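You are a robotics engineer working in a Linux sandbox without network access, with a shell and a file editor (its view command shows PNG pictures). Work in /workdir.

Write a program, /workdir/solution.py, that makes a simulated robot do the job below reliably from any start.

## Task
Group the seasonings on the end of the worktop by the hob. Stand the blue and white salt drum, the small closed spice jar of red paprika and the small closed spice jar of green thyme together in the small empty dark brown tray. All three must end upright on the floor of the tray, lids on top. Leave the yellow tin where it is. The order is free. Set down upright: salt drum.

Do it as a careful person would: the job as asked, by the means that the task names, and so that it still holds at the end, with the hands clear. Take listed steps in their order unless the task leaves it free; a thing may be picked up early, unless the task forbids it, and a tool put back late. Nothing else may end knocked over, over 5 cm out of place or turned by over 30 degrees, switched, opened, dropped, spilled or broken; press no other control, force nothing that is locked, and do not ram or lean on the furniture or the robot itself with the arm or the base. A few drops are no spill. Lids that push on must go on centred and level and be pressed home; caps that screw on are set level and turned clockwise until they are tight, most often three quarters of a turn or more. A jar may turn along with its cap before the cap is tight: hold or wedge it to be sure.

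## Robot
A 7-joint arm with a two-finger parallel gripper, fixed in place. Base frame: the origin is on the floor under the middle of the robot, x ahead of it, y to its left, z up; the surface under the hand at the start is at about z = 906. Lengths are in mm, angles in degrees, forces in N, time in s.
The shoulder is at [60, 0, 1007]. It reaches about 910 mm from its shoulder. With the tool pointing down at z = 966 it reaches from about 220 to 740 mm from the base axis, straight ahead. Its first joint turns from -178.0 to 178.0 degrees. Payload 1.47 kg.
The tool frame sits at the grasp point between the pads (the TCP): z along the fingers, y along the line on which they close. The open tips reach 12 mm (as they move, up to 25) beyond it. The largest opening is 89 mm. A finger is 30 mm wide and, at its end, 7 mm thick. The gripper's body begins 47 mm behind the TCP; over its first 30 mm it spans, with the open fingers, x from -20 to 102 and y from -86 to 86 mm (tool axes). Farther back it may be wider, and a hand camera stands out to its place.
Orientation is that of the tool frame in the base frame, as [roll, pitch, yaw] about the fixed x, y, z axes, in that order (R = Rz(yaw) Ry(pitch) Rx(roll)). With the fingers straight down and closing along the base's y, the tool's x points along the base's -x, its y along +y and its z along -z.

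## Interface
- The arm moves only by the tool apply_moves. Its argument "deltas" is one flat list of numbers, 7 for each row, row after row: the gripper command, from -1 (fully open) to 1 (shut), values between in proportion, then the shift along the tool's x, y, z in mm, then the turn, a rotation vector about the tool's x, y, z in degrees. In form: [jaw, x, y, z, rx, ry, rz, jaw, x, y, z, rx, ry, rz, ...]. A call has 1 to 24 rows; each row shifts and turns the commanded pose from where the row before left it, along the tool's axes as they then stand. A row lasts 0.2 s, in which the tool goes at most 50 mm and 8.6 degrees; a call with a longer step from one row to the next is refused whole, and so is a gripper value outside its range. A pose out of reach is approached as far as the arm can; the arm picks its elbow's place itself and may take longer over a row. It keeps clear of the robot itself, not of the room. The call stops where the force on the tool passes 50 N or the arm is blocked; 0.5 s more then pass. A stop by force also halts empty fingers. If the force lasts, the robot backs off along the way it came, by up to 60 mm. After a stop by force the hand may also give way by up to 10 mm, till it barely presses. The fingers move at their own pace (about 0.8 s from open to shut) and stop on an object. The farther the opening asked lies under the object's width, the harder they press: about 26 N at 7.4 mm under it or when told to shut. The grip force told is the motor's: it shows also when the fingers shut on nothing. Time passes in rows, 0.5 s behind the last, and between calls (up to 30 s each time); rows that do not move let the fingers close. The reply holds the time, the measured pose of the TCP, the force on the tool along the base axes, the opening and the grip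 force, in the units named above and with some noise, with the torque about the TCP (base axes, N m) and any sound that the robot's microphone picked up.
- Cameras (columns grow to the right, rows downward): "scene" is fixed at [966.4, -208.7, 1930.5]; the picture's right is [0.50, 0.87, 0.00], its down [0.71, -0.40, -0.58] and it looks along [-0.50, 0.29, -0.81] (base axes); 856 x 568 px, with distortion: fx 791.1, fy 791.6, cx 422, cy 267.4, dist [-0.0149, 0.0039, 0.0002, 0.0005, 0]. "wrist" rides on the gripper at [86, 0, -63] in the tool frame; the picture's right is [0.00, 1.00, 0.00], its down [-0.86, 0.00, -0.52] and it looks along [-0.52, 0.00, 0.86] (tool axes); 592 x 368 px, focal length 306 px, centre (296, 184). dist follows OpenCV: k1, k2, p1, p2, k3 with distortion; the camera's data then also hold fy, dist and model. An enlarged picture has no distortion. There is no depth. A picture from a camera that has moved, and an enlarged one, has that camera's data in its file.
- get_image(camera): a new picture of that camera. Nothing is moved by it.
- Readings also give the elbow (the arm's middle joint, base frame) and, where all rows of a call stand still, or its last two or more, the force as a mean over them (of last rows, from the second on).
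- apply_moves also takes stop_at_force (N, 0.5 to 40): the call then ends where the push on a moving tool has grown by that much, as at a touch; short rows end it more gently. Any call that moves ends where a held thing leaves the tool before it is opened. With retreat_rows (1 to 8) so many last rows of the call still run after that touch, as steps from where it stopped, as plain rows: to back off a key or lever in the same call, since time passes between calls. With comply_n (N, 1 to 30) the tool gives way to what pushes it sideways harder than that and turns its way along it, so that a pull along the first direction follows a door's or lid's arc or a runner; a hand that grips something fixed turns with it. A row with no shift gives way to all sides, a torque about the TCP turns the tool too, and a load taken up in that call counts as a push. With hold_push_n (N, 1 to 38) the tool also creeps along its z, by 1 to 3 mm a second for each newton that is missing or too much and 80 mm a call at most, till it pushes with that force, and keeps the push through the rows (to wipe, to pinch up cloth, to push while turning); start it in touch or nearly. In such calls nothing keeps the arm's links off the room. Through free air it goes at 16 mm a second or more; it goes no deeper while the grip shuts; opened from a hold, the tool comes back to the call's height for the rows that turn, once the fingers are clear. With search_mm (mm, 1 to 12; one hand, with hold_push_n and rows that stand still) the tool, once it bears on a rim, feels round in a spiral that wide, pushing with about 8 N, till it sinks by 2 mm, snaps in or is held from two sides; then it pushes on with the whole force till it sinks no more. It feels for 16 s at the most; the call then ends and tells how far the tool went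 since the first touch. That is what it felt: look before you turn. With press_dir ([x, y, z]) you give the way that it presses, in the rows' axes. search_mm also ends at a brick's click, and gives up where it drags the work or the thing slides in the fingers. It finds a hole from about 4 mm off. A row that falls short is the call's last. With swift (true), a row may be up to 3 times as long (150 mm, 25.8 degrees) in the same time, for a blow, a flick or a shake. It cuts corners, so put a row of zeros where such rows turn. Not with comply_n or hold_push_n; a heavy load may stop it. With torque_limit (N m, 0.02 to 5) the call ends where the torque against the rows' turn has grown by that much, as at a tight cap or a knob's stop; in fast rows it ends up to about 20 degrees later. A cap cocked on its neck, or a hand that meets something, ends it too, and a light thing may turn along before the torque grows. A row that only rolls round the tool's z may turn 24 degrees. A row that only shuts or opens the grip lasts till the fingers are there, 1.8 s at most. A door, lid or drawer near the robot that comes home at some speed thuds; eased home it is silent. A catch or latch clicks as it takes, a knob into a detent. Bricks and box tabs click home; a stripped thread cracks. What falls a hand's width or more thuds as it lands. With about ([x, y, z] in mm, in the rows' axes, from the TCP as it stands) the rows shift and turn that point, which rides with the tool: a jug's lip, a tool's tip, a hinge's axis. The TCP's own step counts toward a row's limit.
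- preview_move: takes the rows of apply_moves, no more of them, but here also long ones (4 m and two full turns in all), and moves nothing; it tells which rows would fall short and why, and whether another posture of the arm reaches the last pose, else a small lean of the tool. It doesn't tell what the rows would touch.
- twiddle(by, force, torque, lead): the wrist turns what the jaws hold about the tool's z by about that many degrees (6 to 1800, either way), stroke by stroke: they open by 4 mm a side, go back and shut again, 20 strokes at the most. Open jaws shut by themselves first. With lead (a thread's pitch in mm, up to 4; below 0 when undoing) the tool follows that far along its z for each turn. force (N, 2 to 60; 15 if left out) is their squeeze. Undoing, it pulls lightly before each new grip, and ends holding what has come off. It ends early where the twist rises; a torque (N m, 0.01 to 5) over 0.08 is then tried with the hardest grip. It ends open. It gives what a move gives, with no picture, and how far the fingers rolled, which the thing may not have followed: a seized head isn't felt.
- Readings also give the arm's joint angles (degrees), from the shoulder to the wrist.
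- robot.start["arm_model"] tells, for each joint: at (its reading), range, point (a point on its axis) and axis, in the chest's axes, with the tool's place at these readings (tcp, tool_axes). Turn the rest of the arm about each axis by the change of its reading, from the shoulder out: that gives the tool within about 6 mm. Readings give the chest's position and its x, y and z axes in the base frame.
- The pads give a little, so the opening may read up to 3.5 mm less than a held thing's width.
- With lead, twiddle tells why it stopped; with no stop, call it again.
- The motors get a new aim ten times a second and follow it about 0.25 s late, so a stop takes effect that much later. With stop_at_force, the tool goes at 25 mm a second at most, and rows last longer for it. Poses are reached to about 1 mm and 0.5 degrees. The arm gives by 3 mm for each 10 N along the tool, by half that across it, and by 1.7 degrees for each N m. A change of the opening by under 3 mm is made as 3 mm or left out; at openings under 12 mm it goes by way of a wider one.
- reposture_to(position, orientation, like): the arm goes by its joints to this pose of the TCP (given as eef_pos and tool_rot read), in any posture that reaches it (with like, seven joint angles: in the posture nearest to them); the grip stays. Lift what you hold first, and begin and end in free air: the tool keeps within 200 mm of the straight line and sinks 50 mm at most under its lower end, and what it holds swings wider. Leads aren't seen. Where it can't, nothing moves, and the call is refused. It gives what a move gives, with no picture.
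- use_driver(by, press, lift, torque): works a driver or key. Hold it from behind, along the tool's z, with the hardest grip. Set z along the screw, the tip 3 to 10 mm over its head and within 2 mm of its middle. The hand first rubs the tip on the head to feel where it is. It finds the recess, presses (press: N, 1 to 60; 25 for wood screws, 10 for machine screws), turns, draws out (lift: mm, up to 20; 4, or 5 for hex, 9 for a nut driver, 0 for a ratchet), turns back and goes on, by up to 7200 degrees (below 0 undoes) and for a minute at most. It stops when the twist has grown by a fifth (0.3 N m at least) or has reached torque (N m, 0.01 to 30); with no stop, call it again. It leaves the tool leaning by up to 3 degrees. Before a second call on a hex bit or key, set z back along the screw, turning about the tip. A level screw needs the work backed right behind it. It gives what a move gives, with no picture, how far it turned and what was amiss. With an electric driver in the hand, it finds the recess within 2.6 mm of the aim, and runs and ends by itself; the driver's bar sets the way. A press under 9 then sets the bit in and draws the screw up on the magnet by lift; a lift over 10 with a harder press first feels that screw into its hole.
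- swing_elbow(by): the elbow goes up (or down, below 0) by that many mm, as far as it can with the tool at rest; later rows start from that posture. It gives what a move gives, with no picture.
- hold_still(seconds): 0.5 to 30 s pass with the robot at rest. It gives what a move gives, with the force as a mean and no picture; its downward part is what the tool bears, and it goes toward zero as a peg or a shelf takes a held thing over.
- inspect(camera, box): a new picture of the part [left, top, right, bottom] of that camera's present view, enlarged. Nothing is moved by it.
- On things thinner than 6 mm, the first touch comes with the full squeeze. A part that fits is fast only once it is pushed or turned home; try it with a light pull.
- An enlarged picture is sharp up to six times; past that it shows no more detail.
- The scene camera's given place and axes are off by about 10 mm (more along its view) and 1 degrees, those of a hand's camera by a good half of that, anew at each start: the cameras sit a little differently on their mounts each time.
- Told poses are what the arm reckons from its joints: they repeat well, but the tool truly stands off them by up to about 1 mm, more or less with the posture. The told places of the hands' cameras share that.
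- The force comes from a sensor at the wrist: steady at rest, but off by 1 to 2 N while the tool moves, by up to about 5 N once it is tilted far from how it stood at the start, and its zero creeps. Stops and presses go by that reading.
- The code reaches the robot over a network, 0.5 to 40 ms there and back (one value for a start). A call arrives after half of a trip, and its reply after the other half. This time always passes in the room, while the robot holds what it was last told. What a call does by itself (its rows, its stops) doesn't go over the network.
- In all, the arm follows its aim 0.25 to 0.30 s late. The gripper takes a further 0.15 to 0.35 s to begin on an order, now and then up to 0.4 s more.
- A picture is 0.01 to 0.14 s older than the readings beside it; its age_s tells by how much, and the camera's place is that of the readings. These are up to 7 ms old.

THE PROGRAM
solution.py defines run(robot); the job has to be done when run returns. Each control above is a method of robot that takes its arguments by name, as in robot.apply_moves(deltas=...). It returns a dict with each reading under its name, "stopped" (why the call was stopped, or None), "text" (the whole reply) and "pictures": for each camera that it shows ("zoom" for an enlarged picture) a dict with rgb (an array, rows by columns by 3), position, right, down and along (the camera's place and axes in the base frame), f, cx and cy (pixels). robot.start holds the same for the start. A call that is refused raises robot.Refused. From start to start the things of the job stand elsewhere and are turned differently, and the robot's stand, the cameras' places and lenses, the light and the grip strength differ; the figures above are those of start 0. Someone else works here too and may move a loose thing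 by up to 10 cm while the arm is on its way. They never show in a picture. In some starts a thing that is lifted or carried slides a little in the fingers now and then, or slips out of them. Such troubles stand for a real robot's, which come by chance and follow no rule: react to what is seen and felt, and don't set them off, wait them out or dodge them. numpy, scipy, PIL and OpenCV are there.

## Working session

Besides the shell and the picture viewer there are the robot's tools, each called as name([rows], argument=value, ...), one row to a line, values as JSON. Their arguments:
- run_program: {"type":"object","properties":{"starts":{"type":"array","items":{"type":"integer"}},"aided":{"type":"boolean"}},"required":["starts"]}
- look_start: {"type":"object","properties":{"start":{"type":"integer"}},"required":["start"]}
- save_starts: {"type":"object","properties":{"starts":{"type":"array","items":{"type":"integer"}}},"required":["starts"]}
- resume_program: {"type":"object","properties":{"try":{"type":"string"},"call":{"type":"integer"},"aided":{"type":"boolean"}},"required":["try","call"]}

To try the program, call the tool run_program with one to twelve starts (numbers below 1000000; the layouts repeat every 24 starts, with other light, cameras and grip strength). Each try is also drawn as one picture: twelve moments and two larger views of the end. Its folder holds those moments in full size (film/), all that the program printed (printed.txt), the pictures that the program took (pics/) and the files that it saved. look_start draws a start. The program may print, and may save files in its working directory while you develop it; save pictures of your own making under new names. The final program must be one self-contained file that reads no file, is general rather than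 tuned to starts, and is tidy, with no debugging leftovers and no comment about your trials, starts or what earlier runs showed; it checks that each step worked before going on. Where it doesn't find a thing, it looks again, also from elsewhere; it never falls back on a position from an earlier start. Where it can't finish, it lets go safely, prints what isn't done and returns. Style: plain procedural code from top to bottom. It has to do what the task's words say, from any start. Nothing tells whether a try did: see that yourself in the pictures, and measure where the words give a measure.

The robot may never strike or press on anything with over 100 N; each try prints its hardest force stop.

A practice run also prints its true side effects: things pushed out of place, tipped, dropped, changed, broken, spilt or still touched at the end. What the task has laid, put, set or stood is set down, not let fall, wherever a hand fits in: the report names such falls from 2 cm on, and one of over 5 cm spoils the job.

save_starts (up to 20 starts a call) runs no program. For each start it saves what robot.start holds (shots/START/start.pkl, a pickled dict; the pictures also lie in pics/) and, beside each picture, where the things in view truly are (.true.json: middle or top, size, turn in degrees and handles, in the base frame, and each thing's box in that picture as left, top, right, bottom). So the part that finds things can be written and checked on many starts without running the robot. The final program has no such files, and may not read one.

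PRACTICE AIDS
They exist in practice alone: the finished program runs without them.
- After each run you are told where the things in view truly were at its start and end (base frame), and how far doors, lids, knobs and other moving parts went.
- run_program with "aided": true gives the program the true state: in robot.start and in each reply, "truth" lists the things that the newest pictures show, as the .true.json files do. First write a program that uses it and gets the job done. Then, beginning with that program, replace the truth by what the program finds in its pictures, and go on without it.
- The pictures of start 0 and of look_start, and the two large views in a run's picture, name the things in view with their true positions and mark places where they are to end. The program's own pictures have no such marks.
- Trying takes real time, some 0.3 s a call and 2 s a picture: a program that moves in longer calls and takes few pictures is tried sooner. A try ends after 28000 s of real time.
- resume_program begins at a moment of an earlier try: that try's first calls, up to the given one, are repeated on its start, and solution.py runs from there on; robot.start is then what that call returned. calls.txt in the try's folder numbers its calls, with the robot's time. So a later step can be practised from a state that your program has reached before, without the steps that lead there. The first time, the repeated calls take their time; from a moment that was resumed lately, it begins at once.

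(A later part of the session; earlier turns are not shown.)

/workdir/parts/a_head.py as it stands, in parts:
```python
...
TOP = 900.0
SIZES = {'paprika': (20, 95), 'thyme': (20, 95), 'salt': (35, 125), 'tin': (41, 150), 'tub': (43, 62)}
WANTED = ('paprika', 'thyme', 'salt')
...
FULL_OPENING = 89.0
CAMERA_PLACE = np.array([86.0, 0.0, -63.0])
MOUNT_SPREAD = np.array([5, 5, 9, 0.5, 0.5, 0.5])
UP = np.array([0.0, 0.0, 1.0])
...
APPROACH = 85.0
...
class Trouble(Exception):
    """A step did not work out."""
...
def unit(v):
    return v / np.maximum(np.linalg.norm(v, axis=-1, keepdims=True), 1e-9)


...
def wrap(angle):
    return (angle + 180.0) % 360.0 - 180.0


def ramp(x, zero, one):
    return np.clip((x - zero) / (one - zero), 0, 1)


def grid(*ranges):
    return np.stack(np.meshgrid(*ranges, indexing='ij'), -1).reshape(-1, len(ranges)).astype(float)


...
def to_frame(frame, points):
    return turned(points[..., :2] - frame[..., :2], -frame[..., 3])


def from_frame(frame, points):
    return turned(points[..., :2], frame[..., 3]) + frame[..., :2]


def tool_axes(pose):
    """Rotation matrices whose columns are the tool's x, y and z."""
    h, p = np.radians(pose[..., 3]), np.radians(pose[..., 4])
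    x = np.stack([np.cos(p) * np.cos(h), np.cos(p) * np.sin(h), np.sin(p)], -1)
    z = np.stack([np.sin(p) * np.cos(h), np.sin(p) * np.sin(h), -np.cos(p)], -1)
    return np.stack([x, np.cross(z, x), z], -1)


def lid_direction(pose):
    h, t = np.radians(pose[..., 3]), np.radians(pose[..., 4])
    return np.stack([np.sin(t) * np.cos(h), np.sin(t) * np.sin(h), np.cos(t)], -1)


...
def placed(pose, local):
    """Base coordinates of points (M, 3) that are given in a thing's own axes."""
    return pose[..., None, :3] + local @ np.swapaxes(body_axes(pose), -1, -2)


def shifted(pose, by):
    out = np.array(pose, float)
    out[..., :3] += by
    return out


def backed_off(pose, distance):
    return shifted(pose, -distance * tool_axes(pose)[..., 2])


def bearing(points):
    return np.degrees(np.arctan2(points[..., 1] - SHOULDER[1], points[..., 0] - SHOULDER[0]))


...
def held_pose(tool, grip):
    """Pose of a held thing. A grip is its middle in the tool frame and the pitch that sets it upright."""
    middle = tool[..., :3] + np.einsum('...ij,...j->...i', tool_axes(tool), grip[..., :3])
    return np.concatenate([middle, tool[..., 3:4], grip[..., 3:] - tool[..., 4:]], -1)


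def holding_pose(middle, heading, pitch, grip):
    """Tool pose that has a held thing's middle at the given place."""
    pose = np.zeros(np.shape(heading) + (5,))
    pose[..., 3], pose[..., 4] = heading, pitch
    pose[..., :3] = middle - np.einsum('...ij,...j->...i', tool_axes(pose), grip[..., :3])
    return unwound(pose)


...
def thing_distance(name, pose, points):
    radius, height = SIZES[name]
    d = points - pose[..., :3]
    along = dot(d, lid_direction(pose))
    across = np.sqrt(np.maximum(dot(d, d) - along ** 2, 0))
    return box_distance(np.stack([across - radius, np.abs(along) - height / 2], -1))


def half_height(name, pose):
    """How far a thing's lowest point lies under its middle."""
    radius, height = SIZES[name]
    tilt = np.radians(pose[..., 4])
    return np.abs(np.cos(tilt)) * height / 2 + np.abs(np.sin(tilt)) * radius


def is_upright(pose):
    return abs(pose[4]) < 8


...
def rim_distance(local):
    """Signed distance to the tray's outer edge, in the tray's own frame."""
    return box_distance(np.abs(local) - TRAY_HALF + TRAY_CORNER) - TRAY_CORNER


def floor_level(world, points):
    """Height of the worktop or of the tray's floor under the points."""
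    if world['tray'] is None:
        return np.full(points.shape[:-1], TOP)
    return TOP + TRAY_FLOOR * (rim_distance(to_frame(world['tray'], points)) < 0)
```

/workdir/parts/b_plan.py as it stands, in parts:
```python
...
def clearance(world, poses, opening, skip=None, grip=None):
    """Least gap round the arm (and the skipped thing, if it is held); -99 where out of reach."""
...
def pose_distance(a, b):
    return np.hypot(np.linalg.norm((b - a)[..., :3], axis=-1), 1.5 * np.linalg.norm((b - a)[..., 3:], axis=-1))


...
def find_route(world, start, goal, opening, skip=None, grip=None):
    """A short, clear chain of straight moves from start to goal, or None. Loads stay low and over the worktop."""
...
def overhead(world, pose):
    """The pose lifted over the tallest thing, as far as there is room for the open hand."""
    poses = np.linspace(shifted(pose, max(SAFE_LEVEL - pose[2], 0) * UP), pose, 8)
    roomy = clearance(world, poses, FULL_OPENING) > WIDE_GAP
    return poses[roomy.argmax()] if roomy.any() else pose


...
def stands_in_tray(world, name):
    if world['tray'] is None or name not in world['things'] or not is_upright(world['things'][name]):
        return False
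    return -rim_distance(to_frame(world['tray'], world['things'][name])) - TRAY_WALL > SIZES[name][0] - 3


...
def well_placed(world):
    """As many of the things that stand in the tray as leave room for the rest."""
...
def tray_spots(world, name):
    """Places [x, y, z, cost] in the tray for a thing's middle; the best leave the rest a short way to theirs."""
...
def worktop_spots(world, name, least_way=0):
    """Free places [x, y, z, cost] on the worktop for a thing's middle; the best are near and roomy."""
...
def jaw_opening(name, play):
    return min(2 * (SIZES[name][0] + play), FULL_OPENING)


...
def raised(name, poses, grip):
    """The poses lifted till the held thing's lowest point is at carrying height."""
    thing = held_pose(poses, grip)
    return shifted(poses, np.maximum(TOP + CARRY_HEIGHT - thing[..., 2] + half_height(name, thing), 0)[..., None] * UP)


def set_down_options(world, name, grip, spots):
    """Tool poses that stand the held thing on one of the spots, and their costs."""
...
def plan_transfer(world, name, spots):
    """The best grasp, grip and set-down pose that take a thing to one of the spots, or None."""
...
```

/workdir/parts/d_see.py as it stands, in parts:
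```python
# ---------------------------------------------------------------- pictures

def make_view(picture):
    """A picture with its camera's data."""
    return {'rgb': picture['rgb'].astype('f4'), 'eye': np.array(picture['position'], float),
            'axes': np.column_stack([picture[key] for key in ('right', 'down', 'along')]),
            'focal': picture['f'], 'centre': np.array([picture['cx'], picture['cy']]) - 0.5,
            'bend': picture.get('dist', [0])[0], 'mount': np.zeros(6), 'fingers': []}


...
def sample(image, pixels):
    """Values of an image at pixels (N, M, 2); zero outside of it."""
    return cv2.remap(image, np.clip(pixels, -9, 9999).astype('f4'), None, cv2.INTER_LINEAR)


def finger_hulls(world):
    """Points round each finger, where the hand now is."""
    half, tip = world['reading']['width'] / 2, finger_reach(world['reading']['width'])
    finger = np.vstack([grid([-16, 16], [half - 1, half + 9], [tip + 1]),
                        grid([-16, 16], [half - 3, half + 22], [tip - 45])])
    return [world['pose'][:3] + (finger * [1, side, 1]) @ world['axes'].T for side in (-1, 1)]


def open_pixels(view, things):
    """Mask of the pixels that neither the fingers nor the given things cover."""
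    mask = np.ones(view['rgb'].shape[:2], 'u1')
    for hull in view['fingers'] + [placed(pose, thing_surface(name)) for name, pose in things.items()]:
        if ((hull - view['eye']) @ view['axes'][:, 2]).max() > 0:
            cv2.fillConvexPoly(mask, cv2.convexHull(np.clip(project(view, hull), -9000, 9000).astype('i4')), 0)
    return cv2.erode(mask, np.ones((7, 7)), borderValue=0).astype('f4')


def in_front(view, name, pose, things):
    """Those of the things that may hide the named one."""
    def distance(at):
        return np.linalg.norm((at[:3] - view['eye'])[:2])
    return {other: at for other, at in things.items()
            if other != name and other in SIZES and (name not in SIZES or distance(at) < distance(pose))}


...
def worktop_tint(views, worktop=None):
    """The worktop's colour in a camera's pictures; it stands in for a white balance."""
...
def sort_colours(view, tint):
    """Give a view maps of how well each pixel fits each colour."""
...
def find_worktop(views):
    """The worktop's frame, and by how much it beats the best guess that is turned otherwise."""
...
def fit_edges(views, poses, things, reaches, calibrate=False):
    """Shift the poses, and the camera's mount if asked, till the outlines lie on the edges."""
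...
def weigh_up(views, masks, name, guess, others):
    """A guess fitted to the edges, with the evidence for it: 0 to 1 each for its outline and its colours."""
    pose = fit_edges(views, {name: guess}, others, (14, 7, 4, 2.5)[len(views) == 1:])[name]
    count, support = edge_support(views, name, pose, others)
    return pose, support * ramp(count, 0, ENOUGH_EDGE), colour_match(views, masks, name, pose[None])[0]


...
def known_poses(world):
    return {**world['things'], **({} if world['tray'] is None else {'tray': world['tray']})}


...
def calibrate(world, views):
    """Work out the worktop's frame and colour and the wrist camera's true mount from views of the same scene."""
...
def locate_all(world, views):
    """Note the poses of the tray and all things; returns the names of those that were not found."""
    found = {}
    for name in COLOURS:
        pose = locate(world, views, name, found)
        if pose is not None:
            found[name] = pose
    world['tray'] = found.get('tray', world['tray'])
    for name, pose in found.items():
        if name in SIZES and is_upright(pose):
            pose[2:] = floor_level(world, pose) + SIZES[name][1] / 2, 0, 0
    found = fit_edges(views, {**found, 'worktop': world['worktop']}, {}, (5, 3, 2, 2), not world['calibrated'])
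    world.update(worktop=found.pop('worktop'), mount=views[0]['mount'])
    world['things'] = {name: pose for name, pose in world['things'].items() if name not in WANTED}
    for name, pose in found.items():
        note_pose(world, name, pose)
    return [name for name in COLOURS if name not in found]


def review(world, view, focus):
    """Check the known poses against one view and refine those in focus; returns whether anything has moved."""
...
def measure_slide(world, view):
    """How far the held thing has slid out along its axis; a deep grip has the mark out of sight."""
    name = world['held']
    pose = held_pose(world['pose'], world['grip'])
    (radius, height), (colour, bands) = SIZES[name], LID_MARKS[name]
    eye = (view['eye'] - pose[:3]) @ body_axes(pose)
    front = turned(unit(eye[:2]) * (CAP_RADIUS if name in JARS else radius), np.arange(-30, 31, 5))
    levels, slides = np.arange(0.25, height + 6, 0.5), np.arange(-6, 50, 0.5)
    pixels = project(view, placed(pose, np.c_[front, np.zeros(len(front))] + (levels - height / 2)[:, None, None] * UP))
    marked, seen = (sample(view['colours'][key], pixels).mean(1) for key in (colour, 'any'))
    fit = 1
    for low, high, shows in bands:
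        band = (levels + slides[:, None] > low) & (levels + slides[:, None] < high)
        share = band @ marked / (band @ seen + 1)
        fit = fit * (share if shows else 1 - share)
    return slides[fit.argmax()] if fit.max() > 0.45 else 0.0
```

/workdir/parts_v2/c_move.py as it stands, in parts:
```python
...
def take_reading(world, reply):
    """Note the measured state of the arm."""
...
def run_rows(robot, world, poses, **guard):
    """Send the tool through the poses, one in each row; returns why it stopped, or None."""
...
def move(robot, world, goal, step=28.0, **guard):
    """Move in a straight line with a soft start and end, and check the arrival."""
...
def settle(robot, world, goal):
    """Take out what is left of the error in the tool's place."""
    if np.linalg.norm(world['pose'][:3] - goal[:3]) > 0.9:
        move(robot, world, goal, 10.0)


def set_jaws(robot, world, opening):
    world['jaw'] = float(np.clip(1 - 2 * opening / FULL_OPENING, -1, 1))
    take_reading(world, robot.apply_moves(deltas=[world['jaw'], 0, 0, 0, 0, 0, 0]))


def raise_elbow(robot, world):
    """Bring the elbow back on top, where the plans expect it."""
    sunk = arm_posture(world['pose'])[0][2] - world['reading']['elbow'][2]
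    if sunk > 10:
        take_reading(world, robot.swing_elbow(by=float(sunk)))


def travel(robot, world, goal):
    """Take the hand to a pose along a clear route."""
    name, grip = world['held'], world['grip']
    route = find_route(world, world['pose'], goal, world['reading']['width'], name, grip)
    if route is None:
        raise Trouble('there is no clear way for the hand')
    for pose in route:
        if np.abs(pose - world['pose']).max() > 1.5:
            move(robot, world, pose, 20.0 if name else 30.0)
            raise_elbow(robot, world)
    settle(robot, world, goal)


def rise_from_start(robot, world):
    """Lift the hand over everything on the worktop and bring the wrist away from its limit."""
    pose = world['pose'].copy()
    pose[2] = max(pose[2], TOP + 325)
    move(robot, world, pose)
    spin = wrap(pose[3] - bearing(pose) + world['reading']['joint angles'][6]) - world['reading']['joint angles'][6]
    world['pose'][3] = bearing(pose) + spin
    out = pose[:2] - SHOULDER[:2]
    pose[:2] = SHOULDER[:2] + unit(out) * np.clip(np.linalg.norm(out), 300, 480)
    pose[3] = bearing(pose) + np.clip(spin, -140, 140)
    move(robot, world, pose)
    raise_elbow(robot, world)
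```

View /workdir/tmp/a.png

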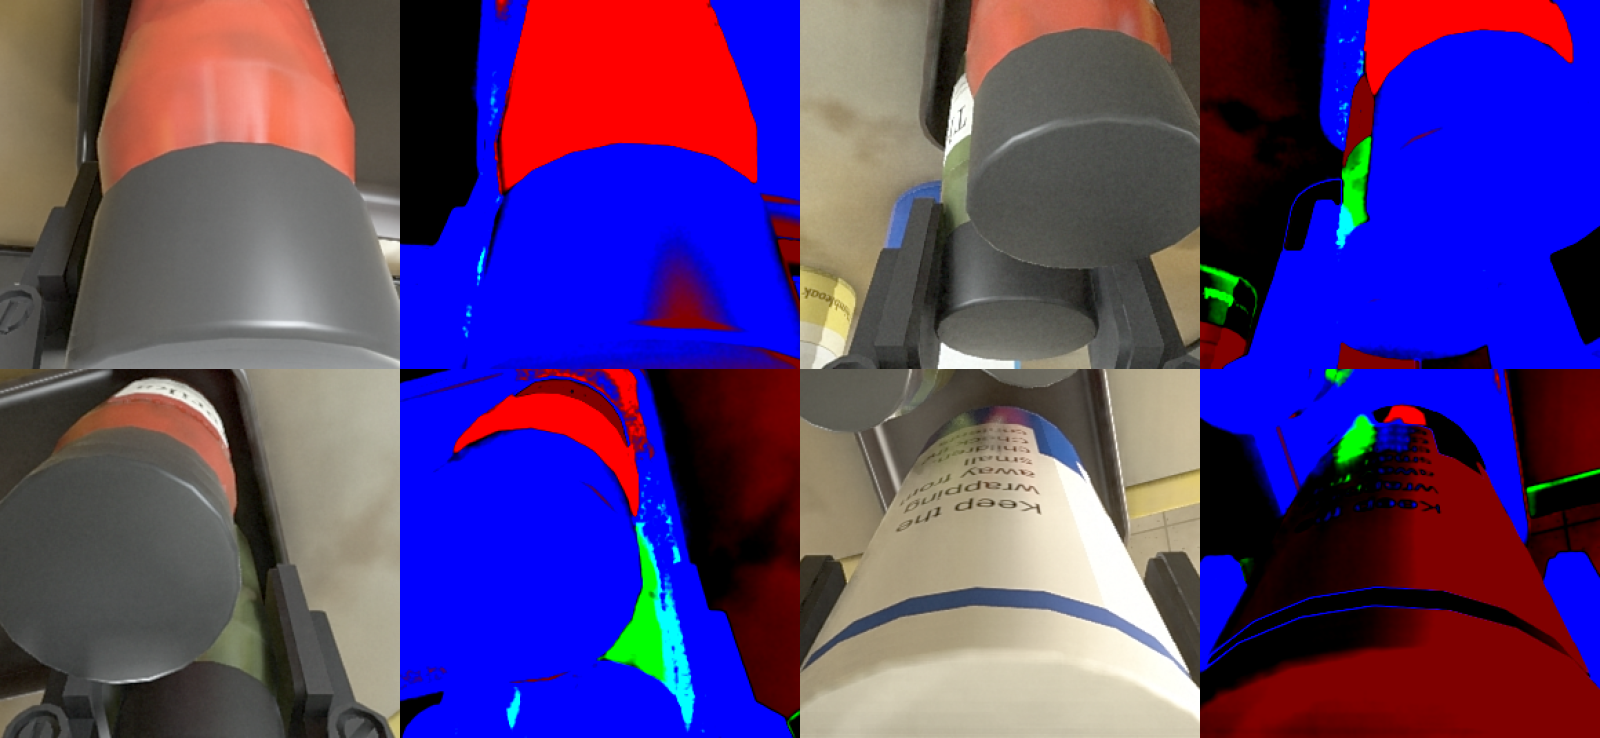

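```bash
cd /workdir && python - <<'EOF'
d=open('parts/d_see.py').read()
d=d.replace("""    marked, seen = (sample(view['colours'][key], pixels).mean(1) for key in (colour, 'any'))
""","""    mask = open_pixels({**view, 'fingers': []}, in_front(view, name, pose, world['things']))
    marked, seen = sample(view['colours'][colour] * mask, pixels).mean(1), sample(mask, pixels).mean(1)
""")
d=d.replace("return cv2.erode(mask, np.ones((7, 7)), borderValue=0).astype('f4')","return cv2.erode(mask, np.ones((7, 7))).astype('f4')")
d=d.replace("""    pose = fit_edges(views, {name: guess}, others, (14, 7, 4, 2.5)[len(views) == 1:])[name]
""","""    pose = fit_edges(views, {name: guess}, others, (14, 7, 4, 2.5) if len(views) > 1 else (7, 4, 2.5))[name]
""")
open('parts/d_see.py','w').write(d)
c=open('parts/c_move.py').read()
i=c.index('def travel'); j=c.index('def rise_from_start')
c=c[:i]+'''def route_to(world, goal):
    route = find_route(world, world['pose'], goal, world['reading']['width'], world['held'], world['grip'])
    if route is None:
        raise Trouble('there is no clear way for the hand')
    return route


def travel(robot, world, goal, **guard):
    """Take the hand to a pose along a clear route."""
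    for pose in route_to(world, goal):
        if np.abs(pose - world['pose']).max() > 1.5:
            move(robot, world, pose, 14.0 if world['held'] or guard else 30.0, **guard)
            raise_elbow(robot, world)


'''+c[j:]
open('parts/c_move.py','w').write(c)
b=open('parts/b_plan.py').read()
b=b.rstrip('\n')+'''


def best_set_down(world, spots, near):
    """The best set-down pose for the thing as it is held now, close to a pose that was planned."""
    if len(spots):
        poses, costs = set_down_options(world, world['held'], world['grip'], spots)
        costs += 0.04 * pose_distance(poses, near)
        if np.isfinite(costs.min()):
            return poses[costs.argmin()]
    raise Trouble(f"there is no room to set the {world['held']} down")


def choose_transfer(world):
    """The next transfer, or None. What has fallen is stood up first, and what is in the way is put aside."""
    things = world['things']
    todo = [name for name in WANTED if name in things and name not in world['placed']]
    fallen = [name for name in todo if not is_upright(things[name])]
    standing = [name for name in todo if name not in fallen]
    movable = [name for name in standing + world['placed'] if todo and world['put aside'].count(name) < 2]
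    movable.sort(key=lambda name: (world['put aside'].count(name), np.linalg.norm((things[name] - things[(fallen + todo)[0]])[:2])))
    up, into, aside = ([(name, aim) for name in names] for aim, names in (('up', fallen), ('tray', standing), ('aside', movable)))
    for name, aim in up + aside + into if fallen else into + aside:
        spots = tray_spots(world, name) if aim == 'tray' else worktop_spots(world, name, 80 * (aim == 'aside'))
        plan = plan_transfer(world, name, spots)
        if plan:
            return {**plan, 'aim': aim}
    return None


'''
open('parts/b_plan.py','w').write(b)
EOF
cat > parts/e_task.py <<'EOF'
# ---------------------------------------------------------------- looking round

def look(robot, world):
    """A new view from the wrist camera."""
    view = make_view(robot.get_image(camera='wrist')['pictures']['wrist'])
    view.update(pose=world['pose'].copy(), fingers=finger_hulls(world), mount=world['mount'])
    sort_colours(view, worktop_tint([view]) if world['tint'] is None else world['tint'])
    return view


def find_room(robot, world):
    """Find the worktop's frame, turning the raised hand to look round while it is in doubt."""
    scene = make_view(robot.get_image(camera='scene')['pictures']['scene'])
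    sort_colours(scene, worktop_tint([scene]))
    views = [scene, look(robot, world)]
    rise_from_start(robot, world)
    frame, lead = find_worktop(views)
    side = 1 if world['pose'][3] > bearing(world['pose']) else -1
    for spin in (140, 70, 0, -70, -140):
        if lead > 6:
            break
        move(robot, world, np.r_[world['pose'][:3], bearing(world['pose']) + side * spin, 0])
        views.append(look(robot, world))
        frame, lead = find_worktop(views)
    if lead < 2:
        raise Trouble('the worktop is not in sight')
    world['worktop'] = frame


def next_view(world, views):
    """A roomy pose from which the wrist camera sees most of what the views have not seen from that side."""
    spots = placed(world['worktop'], grid(np.arange(20, 620, 40), np.arange(20, 360, 40), (10, 110)))
    poses = grid(np.arange(60, 420, 60), (40, 120, 200, 280), (TOP + 250, TOP + 320), np.arange(-150, 151, 30), (0, 20, 40))
    poses[:, :2] = from_frame(world['worktop'], poses)
    poses[:, 3] += bearing(poses)
    poses = poses[clearance(world, poses, FULL_OPENING) > 55]

    def sight(poses):
        """Which spots are in the picture and clear of the fingers, and the directions in which they lie."""
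        axes = tool_axes(poses)
        rays = unit(spots - (poses[:, :3] + axes @ CAMERA_PLACE)[:, None])
        x, y, depth = np.moveaxis(rays @ axes @ CAMERA_AXES, -1, 0)
        framed = (np.abs(x) < 0.88 * depth) & (np.abs(y) < 0.52 * depth)
        return framed & ((y < 0.18 * depth) | (np.abs(x) < 0.35 * depth)), rays

    shown, rays = sight(poses)
    news, turn = np.ones(shown.shape), np.ones(len(poses))
    for view in views:
        shown_before, rays_before = sight(view['pose'][None])
        news = np.minimum(news, np.where(shown_before, 0.7 * ramp(np.linalg.norm(rays - rays_before, axis=-1), 0, 0.6), 1))
        turn = np.minimum(turn, ramp(np.abs(wrap(poses[:, 3] - view['pose'][3])), -60, 70))
    gain = (shown * news).mean(1) * turn - 0.0004 * np.abs(poses[:, 3] - world['pose'][3])
    return poses[gain.argmax()]


def survey(robot, world):
    """Find the tray and the things from several sides, with more views while one of them is missing."""
    if world['worktop'] is None:
        find_room(robot, world)
    travel(robot, world, overhead(world, world['pose']))
    set_jaws(robot, world, FULL_OPENING)
    views = []
    for count in (4, 6, 9):
        while len(views) < count:
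            travel(robot, world, next_view(world, views))
            views.append(look(robot, world))
        if not world['calibrated']:
            calibrate(world, views[-6:])
        if not locate_all(world, views[-6:]):
            break
    if world['tray'] is None:
        raise Trouble('the tray is not in sight')
    world.update(calibrated=True, placed=well_placed(world))


# ---------------------------------------------------------------- taking and setting down

def reach_for(robot, world, plan):
    """Bring the open fingers round a thing, looking on the way; False if the plan no longer holds."""
    name = plan['name']
    hover = backed_off(plan['grasp'], APPROACH)
    travel(robot, world, overhead(world, world['pose']))
    set_jaws(robot, world, jaw_opening(name, 11))
    travel(robot, world, overhead(world, hover))
    if review(world, look(robot, world), []):
        return False
    travel(robot, world, hover, stop_at_force=8)
    if review(world, look(robot, world), [name]):
        return False
    grasp = holding_pose(world['things'][name][:3], *plan['grasp'][3:], plan['grip'])
    settle(robot, world, backed_off(grasp, APPROACH))
    move(robot, world, grasp, 12.0, stop_at_force=6)
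    settle(robot, world, grasp)
    if review(world, look(robot, world), [name]):
        move(robot, world, hover, 12.0)
        return False
    return True


def holds(world):
    """Whether the opening is that of the thing that should be in the fingers."""
    return world['held'] is not None and -7 < world['reading']['width'] - 2 * SIZES[world['held']][0] < 4


def take_hold(robot, world, plan):
    name = plan['name']
    middle = world['axes'].T @ (world['things'][name][:3] - world['pose'][:3])
    world.update(held=name, grip=np.r_[middle[0], 0, middle[2], plan['grip'][3]])
    set_jaws(robot, world, 2 * SIZES[name][0] - 15)
    if not holds(world):
        raise Trouble(f'the fingers did not close on the {name}')


def follow_load(world, view):
    """Note where the held thing is, and return how far it has slid since the last look."""
    slide = measure_slide(world, view)
    if slide > 3:
        world['grip'][:3] -= slide * world['axes'].T @ lid_direction(held_pose(world['pose'], world['grip']))
    world['things'][world['held']] = held_pose(world['pose'], world['grip'])
    return slide if slide > 3 else 0


def carry(robot, world, plan):
    """Take the held thing to above its place, low and in short stages; returns the pose that sets it down."""
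    name, place, route, slid = plan['name'], plan['place'], None, 0
    focus = ['tray', *world['placed']] if plan['aim'] == 'tray' else []

    def spots():
        return tray_spots(world, name) if focus else np.r_[held_pose(plan['place'], plan['grip'])[:3], 0][None]

    move(robot, world, raised(name, world['pose'], world['grip']), 10.0)
    for _ in range(25):
        view = look(robot, world)
        slide = follow_load(world, view)
        slid += slide
        if slid > 15 or not holds(world):
            raise Trouble(f'the {name} has slipped in the fingers')
        if review(world, view, focus if route == [] else []) or slide or route is None:
            place = best_set_down(world, spots(), place)
            route = route_to(world, raised(name, place, world['grip']))
        elif not route:
            return best_set_down(world, spots(), place)
        stages = int(pose_distance(world['pose'], route[0]) / 130) + 1
        move(robot, world, world['pose'] + (route[0] - world['pose']) / stages, 14.0)
        raise_elbow(robot, world)
        route = route if stages > 1 else route[1:]
    raise Trouble(f'the {name} did not arrive over its place')


def lower(robot, world, place):
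    """Lower the held thing till it is borne; returns how far above the given pose that was."""
    above = np.r_[place[:2], world['pose'][2], place[3:]]
    if pose_distance(world['pose'], above) > 1:
        move(robot, world, above, 10.0)
    height = world['pose'][2] - place[2]
    for _ in range(6):
        levels = np.r_[np.arange(height - 3, 9, -3), np.arange(min(9, height - 1), min(-10, height - 5), -1.5)]
        stopped = run_rows(robot, world, [shifted(place, level * UP) for level in levels[:24]], stop_at_force=3)
        before, height = height, world['pose'][2] - place[2]
        if stopped and (height < 3 or before - height < 2.5) or not holds(world):
            return height
        if height < -9:
            break
    raise Trouble(f"the {world['held']} did not touch down")


def release(robot, world):
    """Open the fingers and draw them off along their length."""
    name = world['held']
    pose = held_pose(world['pose'], world['grip'])
    pose[2] = floor_level(world, pose) + half_height(name, pose)
    world['things'][name] = pose * [1, 1, 1, 0, 0] if is_upright(pose) else pose
    world.update(held=None, grip=None)
    set_jaws(robot, world, max(jaw_opening(name, 7), world['reading']['width'] + 8))
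    move(robot, world, backed_off(world['pose'], APPROACH), 12.0, stop_at_force=10)


def transfer(robot, world, plan):
    """Take one thing to its place and check that it stands there."""
    name = plan['name']
    if not reach_for(robot, world, plan):
        return
    take_hold(robot, world, plan)
    world['put aside'] += [name] * (plan['aim'] == 'aside')
    world['placed'] = [other for other in world['placed'] if other != name]
    height = lower(robot, world, carry(robot, world, plan))
    if height > 12:
        raise Trouble(f'the {name} touched down too early')
    release(robot, world)
    review(world, look(robot, world), [name])
    if plan['aim'] == 'tray' and not stands_in_tray(world, name):
        raise Trouble(f'the {name} does not stand in the tray')


def over_firm_ground(world):
    """Whether the held thing would stand on the bare worktop or the tray's floor if it were lowered."""
    name = world['held']
    pose, radius = world['things'][name], SIZES[name][0]
    u, v = to_frame(world['worktop'], pose)
    foot = np.r_[pose[:2], TOP + 22]
    return (min(u, v, 365 - v) > 12 and not -radius - 3 < rim_distance(to_frame(world['tray'], pose)) < radius - 3
            and all(thing_distance(other, at, foot) > radius - 3 for other, at in world['things'].items() if other != name))


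def put_back(robot, world):
    """Set the held thing down where it is, or else on the nearest firm ground."""
    name = world['held']
    follow_load(world, look(robot, world))
    pose = world['things'][name]
    if over_firm_ground(world):
        place = shifted(world['pose'], (floor_level(world, pose) + half_height(name, pose) - pose[2]) * UP)
    else:
        place = best_set_down(world, worktop_spots(world, name), world['pose'])
        travel(robot, world, raised(name, world['pose'], world['grip']))
        travel(robot, world, raised(name, place, world['grip']))
    lower(robot, world, place)


def let_go(robot, world):
    """After trouble: set down what is still held, and take the open hand up out of the way."""
    def attempt(step, *arguments, **guard):
        try:
            step(robot, world, *arguments, **guard)
        except (Trouble, robot.Refused) as trouble:
            print(f'While letting go: {trouble}.')

    take_reading(world, robot.hold_still(seconds=1.0))
    if holds(world):
        attempt(put_back)
    if world['held']:
        attempt(release)
    elif world['pose'][2] < TOP + 140:
        attempt(move, backed_off(world['pose'], APPROACH), 12.0, stop_at_force=10)
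    if world['worktop'] is not None:
        attempt(move, overhead(world, world['pose']), 12.0, stop_at_force=10)


# ---------------------------------------------------------------- the job

def fill_tray(robot, world):
    """Make the transfers that are left; returns whether there was any to try."""
    for count in range(12):
        world['placed'] = well_placed(world)
        plan = choose_transfer(world)
        if plan is None:
            return count > 0
        try:
            transfer(robot, world, plan)
        except (Trouble, robot.Refused):
            world['failed'].append(plan['grasp'])
            raise
    return True


def run(robot):
    world = {'pose': np.zeros(5), 'jaw': -1.0, 'held': None, 'grip': None,
             'worktop': None, 'tray': None, 'things': {}, 'placed': [],
             'mount': np.zeros(6), 'tint': None, 'calibrated': False,
             'failed': [], 'doubts': [], 'put aside': []}
    take_reading(world, robot.start)
    idle = 0
    for _ in range(12):
        try:
            survey(robot, world)
            if len(world['placed']) == len(WANTED):
                print('The salt drum, the paprika jar and the thyme jar stand in the tray.')
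                return
            idle = 0 if fill_tray(robot, world) else idle + 1
        except (Trouble, robot.Refused) as trouble:
            print(f'Letting go and looking again: {trouble}.')
            let_go(robot, world)
        if idle == 2:
            break
    left = [name for name in WANTED if not stands_in_tray(world, name)]
    print(f"Not done: not seen standing in the tray: {', '.join(left)}." if left else 'Not done: the last check.')
EOF
python - <<'EOF'
a=open('/workdir/parts/a_head.py').read()
a=a.replace("MOUNT_SPREAD =","CAMERA_AXES = np.array([[0, 1, 0], [-0.855, 0, -0.518], [-0.518, 0, 0.855]]).T\nMOUNT_SPREAD =")
open('/workdir/parts/a_head.py','w').write(a)
EOF
cat > parts/z_dev.py <<'EOF'


# ================= development wrapper
import pickle, time, copy, sys, contextlib, traceback
LOG=[]; STATE={}
NAMES={'blue salt drum':'salt','paprika spice jar':'paprika','thyme spice jar':'thyme','yellow chicory tin':'tin','white coarse salt tub':'tub'}
np.set_printoptions(suppress=True,linewidth=200)
class Rec:
    def __init__(s,r): s.r=r; s.start=r.start; s.Refused=r.Refused; LOG.append(('start',{},r.start))
    def __getattr__(s,n):
        def f(**k):
            o=getattr(s.r,n)(**k); LOG.append((n,k,o))
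            if 't' in o: STATE['t']=o['t']
            if o.get('truth'): STATE.setdefault('truth',{}).update(_truth(o['truth']))
            if o.get('stopped') and k.get('stop_at_force')!=3: print('   STOP',n,o['stopped'],o['t'],o['eef_pos'],o['ft_force'],o['width'])
            if o.get('sound') or 'thud' in o.get('text',''): print('   SOUND',o.get('sound'),o.get('t'))
            return o
        return f
def _truth(tr):
    T={}
    for t in tr:
        if t['name'] in NAMES: T[NAMES[t['name']]]=np.r_[t['centre'],0,t['tilt']]
        if t['name']=='condiment tray' and 'centre' in t: T['tray']=np.r_[t['centre'][:2],TOP,t['yaw']+90,0]
    return T
def _errs(world,names=None):
    T=STATE.get('truth',{}); P=known_poses(world)
    return ' '.join(n[:3]+str(np.r_[(P[n]-T[n])[:3 if n==world['held'] else 2],[(P[n][3]-T[n][3]+90)%180-90][:n=='tray'],[P[n][4],T[n][4]][:2*int(max(abs(P[n][4]),T[n][4])>3)]].round(1).tolist()).replace(' ','') for n in P if n in T and (names is None or n in names))
def _snap(world): return copy.deepcopy({k:v for k,v in world.items() if k!='reading'}|{'width':world['reading']['width']})
def _wrap(name,after):
    f=globals()[name]
    def g(*a,**k):
        t0=time.process_time(); r=f(*a,**k); after(r,time.process_time()-t0,*a); return r
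    globals()[name]=g
_look=look
def look(robot,world):
    v=_look(robot,world); LOG.append(('look',sys._getframe(1).f_code.co_name,_snap(world))); return v
_n=lambda: sum(l[0]=='look' for l in LOG)-1
_wrap('find_worktop',lambda r,dt,V: print('worktop',len(V),r[0].round(),round(float(r[1]),1)))
_wrap('locate_all',lambda r,dt,w,V: print('survey',STATE.get('t'),'look',_n(),'missing',r,_errs(w),'mount',w['mount'].round(1)))
_wrap('choose_transfer',lambda p,dt,w: p and print('PLAN',STATE.get('t'),p['name'],p['aim'],round(p['cost']),p['grip'].round(),p['grasp'].round(),p['place'].round(),round(dt,1)))
_wrap('review',lambda r,dt,w,v,f: (r or f) and print('  review',_n(),'MOVED' if r else '',_errs(w,None if r else list(f)+[w['held']]),round(dt,1)))
_wrap('follow_load',lambda r,dt,w,v: r and print('  SLIDE',_n(),r,w['reading']['width'],_errs(w,[w['held']])))
_wrap('lower',lambda r,dt,rb,w,p: print('  touch',round(float(r),1),w['reading']['ft_force'],w['reading']['width']))
_run=run
def run(robot):
    robot=Rec(robot)
    try:
        with open('out.txt','w') as f, contextlib.redirect_stdout(f):
            try: _run(robot)
            except Exception: traceback.print_exc(file=f)
            print('END',STATE.get('t'),len(LOG))
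    finally: pickle.dump(LOG,open('log.pkl','wb'))
EOF
cat > build.sh <<'EOF'
#!/bin/sh
cd /workdir; cat parts/a_head.py parts/b_plan.py parts/c_move.py parts/d_see.py parts/e_task.py > solution.py
for x in "$@"; do cat parts/z_$x.py >> solution.py; done
python -c "import ast;ast.parse(open('solution.py').read())"; wc -l solution.py
EOF
chmod +x build.sh; ./build.sh dev; grep -n -B3 '^# ----' solution.py | head -60; python -m pyflakes solution.py 2>&1 | head
```

```text
1393 solution.py
87-    """A step did not work out."""
88-
89-
90:# ---------------------------------------------------------------- geometry
--
229-    return TOP + TRAY_FLOOR * (rim_distance(to_frame(world['tray'], points)) < 0)
230-
231-
232:# ---------------------------------------------------------------- the arm and what it may touch
--
383-    return poses[roomy.argmax()] if roomy.any() else pose
384-
385-
386:# ---------------------------------------------------------------- planning a transfer
--
563-    return None
564-
565-
566:# ---------------------------------------------------------------- moving
--
651-    raise_elbow(robot, world)
652-
653-
654:# ---------------------------------------------------------------- pictures
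--
739-    }
740-
741-
742:# ---------------------------------------------------------------- finding things by their colours
--
836-    return poses
837-
838-
839:# ---------------------------------------------------------------- fitting outlines to edges
--
944-    return len(weights), weights.sum() / max(len(weights), 1)
945-
946-
947:# ---------------------------------------------------------------- knowing where things are
--
1064-    return slides[fit.argmax()] if fit.max() > 0.45 else 0.0
1065-
1066-
1067:# ---------------------------------------------------------------- looking round
--
1139-    world.update(calibrated=True, placed=well_placed(world))
1140-
1141-
1142:# ---------------------------------------------------------------- taking and setting down
--
1301-        attempt(move, overhead(world, world['pose']), 12.0, stop_at_force=10)
1302-
1303-
1304:# ---------------------------------------------------------------- the job
python3.13: No module named pyflakes
```

run_program(starts=[0,3], aided=true)

```text
start 0: the program ran to its end; ended at 197 s after 95 calls; force stops 0; side effects: none; picture: runs/007_start0/film.png
truly, at the start (base frame, mm): blue salt drum middle [612.0, 47.0, 962.0], turned 165.0 degrees; condiment tray top [476.0, 141.0, 904.0], turned -154.0 degrees; paprika spice jar middle [544.0, -37.0, 947.0], turned -45.0 degrees; thyme spice jar middle [631.0, 203.0, 947.0], turned -50.0 degrees; moka pot lid middle [279.0, 364.0, 1122.0], turned to -0.0 degrees (shut 0.0, open 100.0); moka pot top middle [295.0, 348.0, 1068.0], turned -45.0 degrees; moka pot boiler middle [279.0, 364.0, 980.0], turned -45.0 degrees; back right ring knob middle [460.0, 339.0, 922.0], turned to 0.0 degrees (shut 0.0, open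 160.0); front left ring knob middle [403.0, 283.0, 922.0], turned to 0.0 degrees (shut 0.0, open 160.0); back left ring knob middle [516.0, 396.0, 922.0], turned to 0.0 degrees (shut 0.0, open 160.0); front right ring knob middle [346.0, 226.0, 922.0], turned to 0.0 degrees (shut 0.0, open 160.0); hob spark button middle [571.0, 450.0, 907.0], slid to -0.0 (shut 0.0, open 2.0); condiment tray middle [476.0, 141.0, 912.0], turned -154.0 degrees; white coarse salt tub middle [711.0, 463.0, 931.0], turned 55.0 degrees
truly, at the end (base frame, mm): blue salt drum middle [490.0, 123.0, 966.0], turned 165.0 degrees; paprika spice jar middle [437.0, 170.0, 951.0], turned -45.0 degrees; thyme spice jar middle [479.0, 191.0, 951.0], turned -50.0 degrees; yellow chicory tin middle [767.0, 139.0, 975.0], turned -95.0 degrees; condiment tray middle [476.0, 141.0, 912.0], turned -154.0 degrees; front right ring knob middle [346.0, 226.0, 922.0], turned to 0.0 degrees (shut 0.0, open 160.0); front left ring knob middle [403.0, 283.0, 922.0], turned to 0.0 degrees (shut 0.0, open 160.0); back right ring knob middle [460.0, 339.0, 922.0], turned to 0.0 degrees (shut 0.0, open 160.0); moka pot lid middle [279.0, 364.0, 1122.0], turned to -0.0 degrees (shut 0.0, open 100.0)
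truly, parts that move: moka pot lid turns from 0 (shut) to 100 (open) degrees: -0 at the start, -0 to -0 on the way, -0 at the end; back right ring knob turns from 0 (shut) to 160 (open) degrees: 0 at the start, 0 to 0 on the way, 0 at the end; front left ring knob turns from 0 (shut) to 160 (open) degrees: 0 at the start, 0 to 0 on the way, 0 at the end; back left ring knob turns from 0 (shut) to 160 (open) degrees: 0 at the start, 0 to 0 on the way, 0 at the end; front right ring knob turns from 0 (shut) to 160 (open) degrees: 0 at the start, 0 to 0 on the way, 0 at the end; hob spark button slides from 0 (shut) to 2 (open) mm: -0 at the start, -0 to -0 on the way, -0 at the end; candle drawer slides from 0 (shut) to 384 (open) mm: 0 at the start, 0 to 0 on the way, 0 at the end

start 3: the program ran to its end; ended at 181 s after 87 calls; force stops 0; side effects: none; picture: runs/007_start3/film.png
truly, at the start (base frame, mm): blue salt drum middle [747.0, 140.0, 962.0], turned -52.0 degrees; condiment tray top [559.0, 245.0, 904.0], turned 100.0 degrees; paprika spice jar middle [509.0, 71.0, 947.0], turned 48.0 degrees; thyme spice jar middle [639.0, 385.0, 947.0], turned -135.0 degrees; moka pot lid middle [279.0, 364.0, 1122.0], turned to -0.0 degrees (shut 0.0, open 100.0); moka pot top middle [295.0, 348.0, 1068.0], turned -45.0 degrees; moka pot boiler middle [279.0, 364.0, 980.0], turned -45.0 degrees; front left ring knob middle [403.0, 283.0, 922.0], turned to 0.0 degrees (shut 0.0, open 160.0); front right ring knob middle [346.0, 226.0, 922.0], turned to 0.0 degrees (shut 0.0, open 160.0); back right ring knob middle [460.0, 339.0, 922.0], turned to 0.0 degrees (shut 0.0, open 160.0); back left ring knob middle [516.0, 396.0, 922.0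], turned to 0.0 degrees (shut 0.0, open 160.0); condiment tray middle [559.0, 245.0, 912.0], turned 100.0 degrees; hob spark button middle [571.0, 450.0, 907.0], slid to -0.0 (shut 0.0, open 2.0)
truly, at the end (base frame, mm): blue salt drum middle [581.0, 251.0, 966.0], turned -52.0 degrees; condiment tray top [559.0, 245.0, 904.0], turned 100.0 degrees; paprika spice jar middle [519.0, 215.0, 951.0], turned 47.0 degrees; thyme spice jar middle [511.0, 262.0, 951.0], turned -125.0 degrees; condiment tray middle [559.0, 245.0, 912.0], turned 100.0 degrees; front right ring knob middle [346.0, 226.0, 922.0], turned to 0.0 degrees (shut 0.0, open 160.0); front left ring knob middle [403.0, 283.0, 922.0], turned to 0.0 degrees (shut 0.0, open 160.0); yellow chicory tin middle [816.0, 279.0, 975.0], turned -95.0 degrees; back right ring knob middle [460.0, 339.0, 922.0], turned to 0.0 degrees (shut 0.0, open 160.0); moka pot lid middle [279.0, 364.0, 1122.0], turned to -0.0 degrees (shut 0.0, open 100.0)
truly, parts that move: moka pot lid turns from 0 (shut) to 100 (open) degrees: -0 at the start, -0 to -0 on the way, -0 at the end; front left ring knob turns from 0 (shut) to 160 (open) degrees: 0 at the start, 0 to 0 on the way, 0 at the end; front right ring knob turns from 0 (shut) to 160 (open) degrees: 0 at the start, 0 to 0 on the way, 0 at the end; back right ring knob turns from 0 (shut) to 160 (open) degrees: 0 at the start, 0 to 0 on the way, 0 at the end; back left ring knob turns from 0 (shut) to 160 (open) degrees: 0 at the start, 0 to 0 on the way, 0 at the end; hob spark button slides from 0 (shut) to 2 (open) mm: -0 at the start, -0 to -0 on the way, -0 at the end; candle drawer slides from 0 (shut) to 384 (open) mm: 0 at the start, 0 to 0 on the way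, 0 at the end
```

```bash
cd /workdir && cat runs/007_start0/out.txt runs/007_start3/out.txt
```

```text
worktop 2 [ 571. -127.  900.   44.    0.] 13.5
worktop 4 [ 546. -137.  900.   44.    0.] 9.5
worktop 4 [ 546. -137.  900.   44.    0.] 9.5
survey 47.8 look 4 missing [] sal[1.8,-1.0] tin[1.0,-1.7] tub[2.2,-1.4] pap[1.8,-0.8] thy[2.2,-0.7] tra[2.2,0.4,0.3] mount [-5.3 -3.4 13.5 -0.2 -0.5 -0.4]
PLAN 47.8 paprika tray 9 [ 0.  0. 18.  0.] [546. -38. 965.   0.   0.] [437. 170. 969.  -0.   0.] 2.6
  review 6  pap[1.8,-0.1] 0.1
  review 7  pap[1.4,0.2] 0.0
  SLIDE 10 4.0 39.6 pap[0.7,0.1,-1.6]
  review 10  pap[0.7,0.1,-1.6] tra[2.1,-0.0,0.9] 0.1
  review 11  pap[0.9,-0.5,-1.1] tra[1.8,-0.3,1.2] 0.1
  touch -1.5 [-0.1, 0.3, 0.5] 39.6
  review 12  pap[1.2,-0.3] 0.1
PLAN 99.1 thyme tray 18 [-2.  0.  7. 12.] [633. 202. 955.  10.  12.] [482. 187. 959.  10.  12.] 2.1
  review 14  thy[2.5,-0.0] 0.1
  review 15  thy[2.5,-0.0] 0.1
  review 18  pap[1.2,-0.3] thy[2.6,0.2,-0.3] tra[2.3,-0.2,0.8] 0.0
  touch 0.1 [0.0, 0.2, 0.3] 39.6
  review 19  thy[1.6,0.2] 0.1
PLAN 134.8 salt tray 5 [ 0.  0. 22.  0.] [614.  46. 985. -50.   0.] [490. 121. 989. -50.   0.] 0.1
  review 21  sal[1.8,-0.7] 0.1
  review 22  sal[1.7,-0.4] 0.0
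  review 25  sal[-0.0,-0.7,1.7] pap[1.2,-0.3] thy[1.6,0.2] tra[2.5,-0.2,0.4] 0.1
  touch 2.2 [-0.6, 0.3, -4.7] 69.2
  review 26  sal[1.0,-0.5] 0.1
survey 197.4 look 30 missing [] tin[1.0,-1.3] tub[2.2,-1.1] sal[1.8,-0.3] pap[1.6,0.0] thy[1.1,-0.5] tra[1.8,0.8,0.0] mount [-5.3 -3.4 13.5 -0.2 -0.5 -0.4]
The salt drum, the paprika jar and the thyme jar stand in the tray.
END 197.4 127
worktop 2 [ 555. -141.  900.   45.    0.] 15.6
worktop 4 [ 559. -138.  900.   45.    0.] 13.8
worktop 4 [ 555. -134.  900.   45.    0.] 13.8
survey 42.0 look 4 missing [] sal[-1.3,1.0] tin[-1.1,1.3] tub[-2.8,1.2] pap[-1.0,0.0] thy[-2.4,0.7] tra[-1.6,0.7,0.7] mount [ 3.  -0.7 -3.   0.  -0.1 -0.5]
PLAN 42.0 paprika tray 7 [ 0.  0. 18.  0.] [508.  71. 965.  90.   0.] [519. 214. 969.  90.   0.] 1.2
  review 6  pap[-1.3,-0.4] 0.0
  review 7  pap[-1.4,-1.0] 0.0
  review 10  pap[0.4,-0.9,0.5] tra[-1.2,0.1,0.6] 0.1
  touch 0.1 [-0.4, -0.2, 0.1] 39.5
  review 11  pap[-0.5,-1.2] 0.1
PLAN 84.9 thyme tray 19 [-2.  0.  7. 12.] [637. 386. 955.  80.  12.] [510. 261. 959.  90.  12.] 2.3
  review 13  thy[-2.1,0.2] 0.1
  review 14  thy[-1.7,-0.3] 0.1
  review 17  pap[-0.5,-1.2] thy[-0.3,-0.6,0.4] tra[-1.6,-0.3,0.7] 0.0
  touch 0.6 [0.0, 0.4, 0.3] 40.1
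  review 18  thy[-1.5,-0.6] 0.1
PLAN 117.0 salt tray 12 [-12.   0.  30.  22.] [746. 141. 995.  20.  22.] [580. 250. 999.  20.  22.] 0.6
  review 20  sal[-1.8,0.7] 0.1
  review 21  sal[-2.4,0.2] 0.1
  review 24  sal[-1.4,-0.5,0.4] pap[-0.5,-1.2] thy[-1.5,-0.6] tra[-2.4,-0.4,0.8] 0.0
  touch 0.0 [-1.2, 0.1, -4.6] 68.0
  review 25  sal[-1.5,-0.1] 0.1
survey 181.4 look 29 missing [] tin[-1.3,1.2] tub[-2.9,1.2] sal[-1.9,0.4] pap[-1.4,0.1] thy[-2.2,0.5] tra[-1.8,0.7,0.4] mount [ 3.  -0.7 -3.   0.  -0.1 -0.5]
The salt drum, the paprika jar and the thyme jar stand in the tray.
END 181.4 118
```

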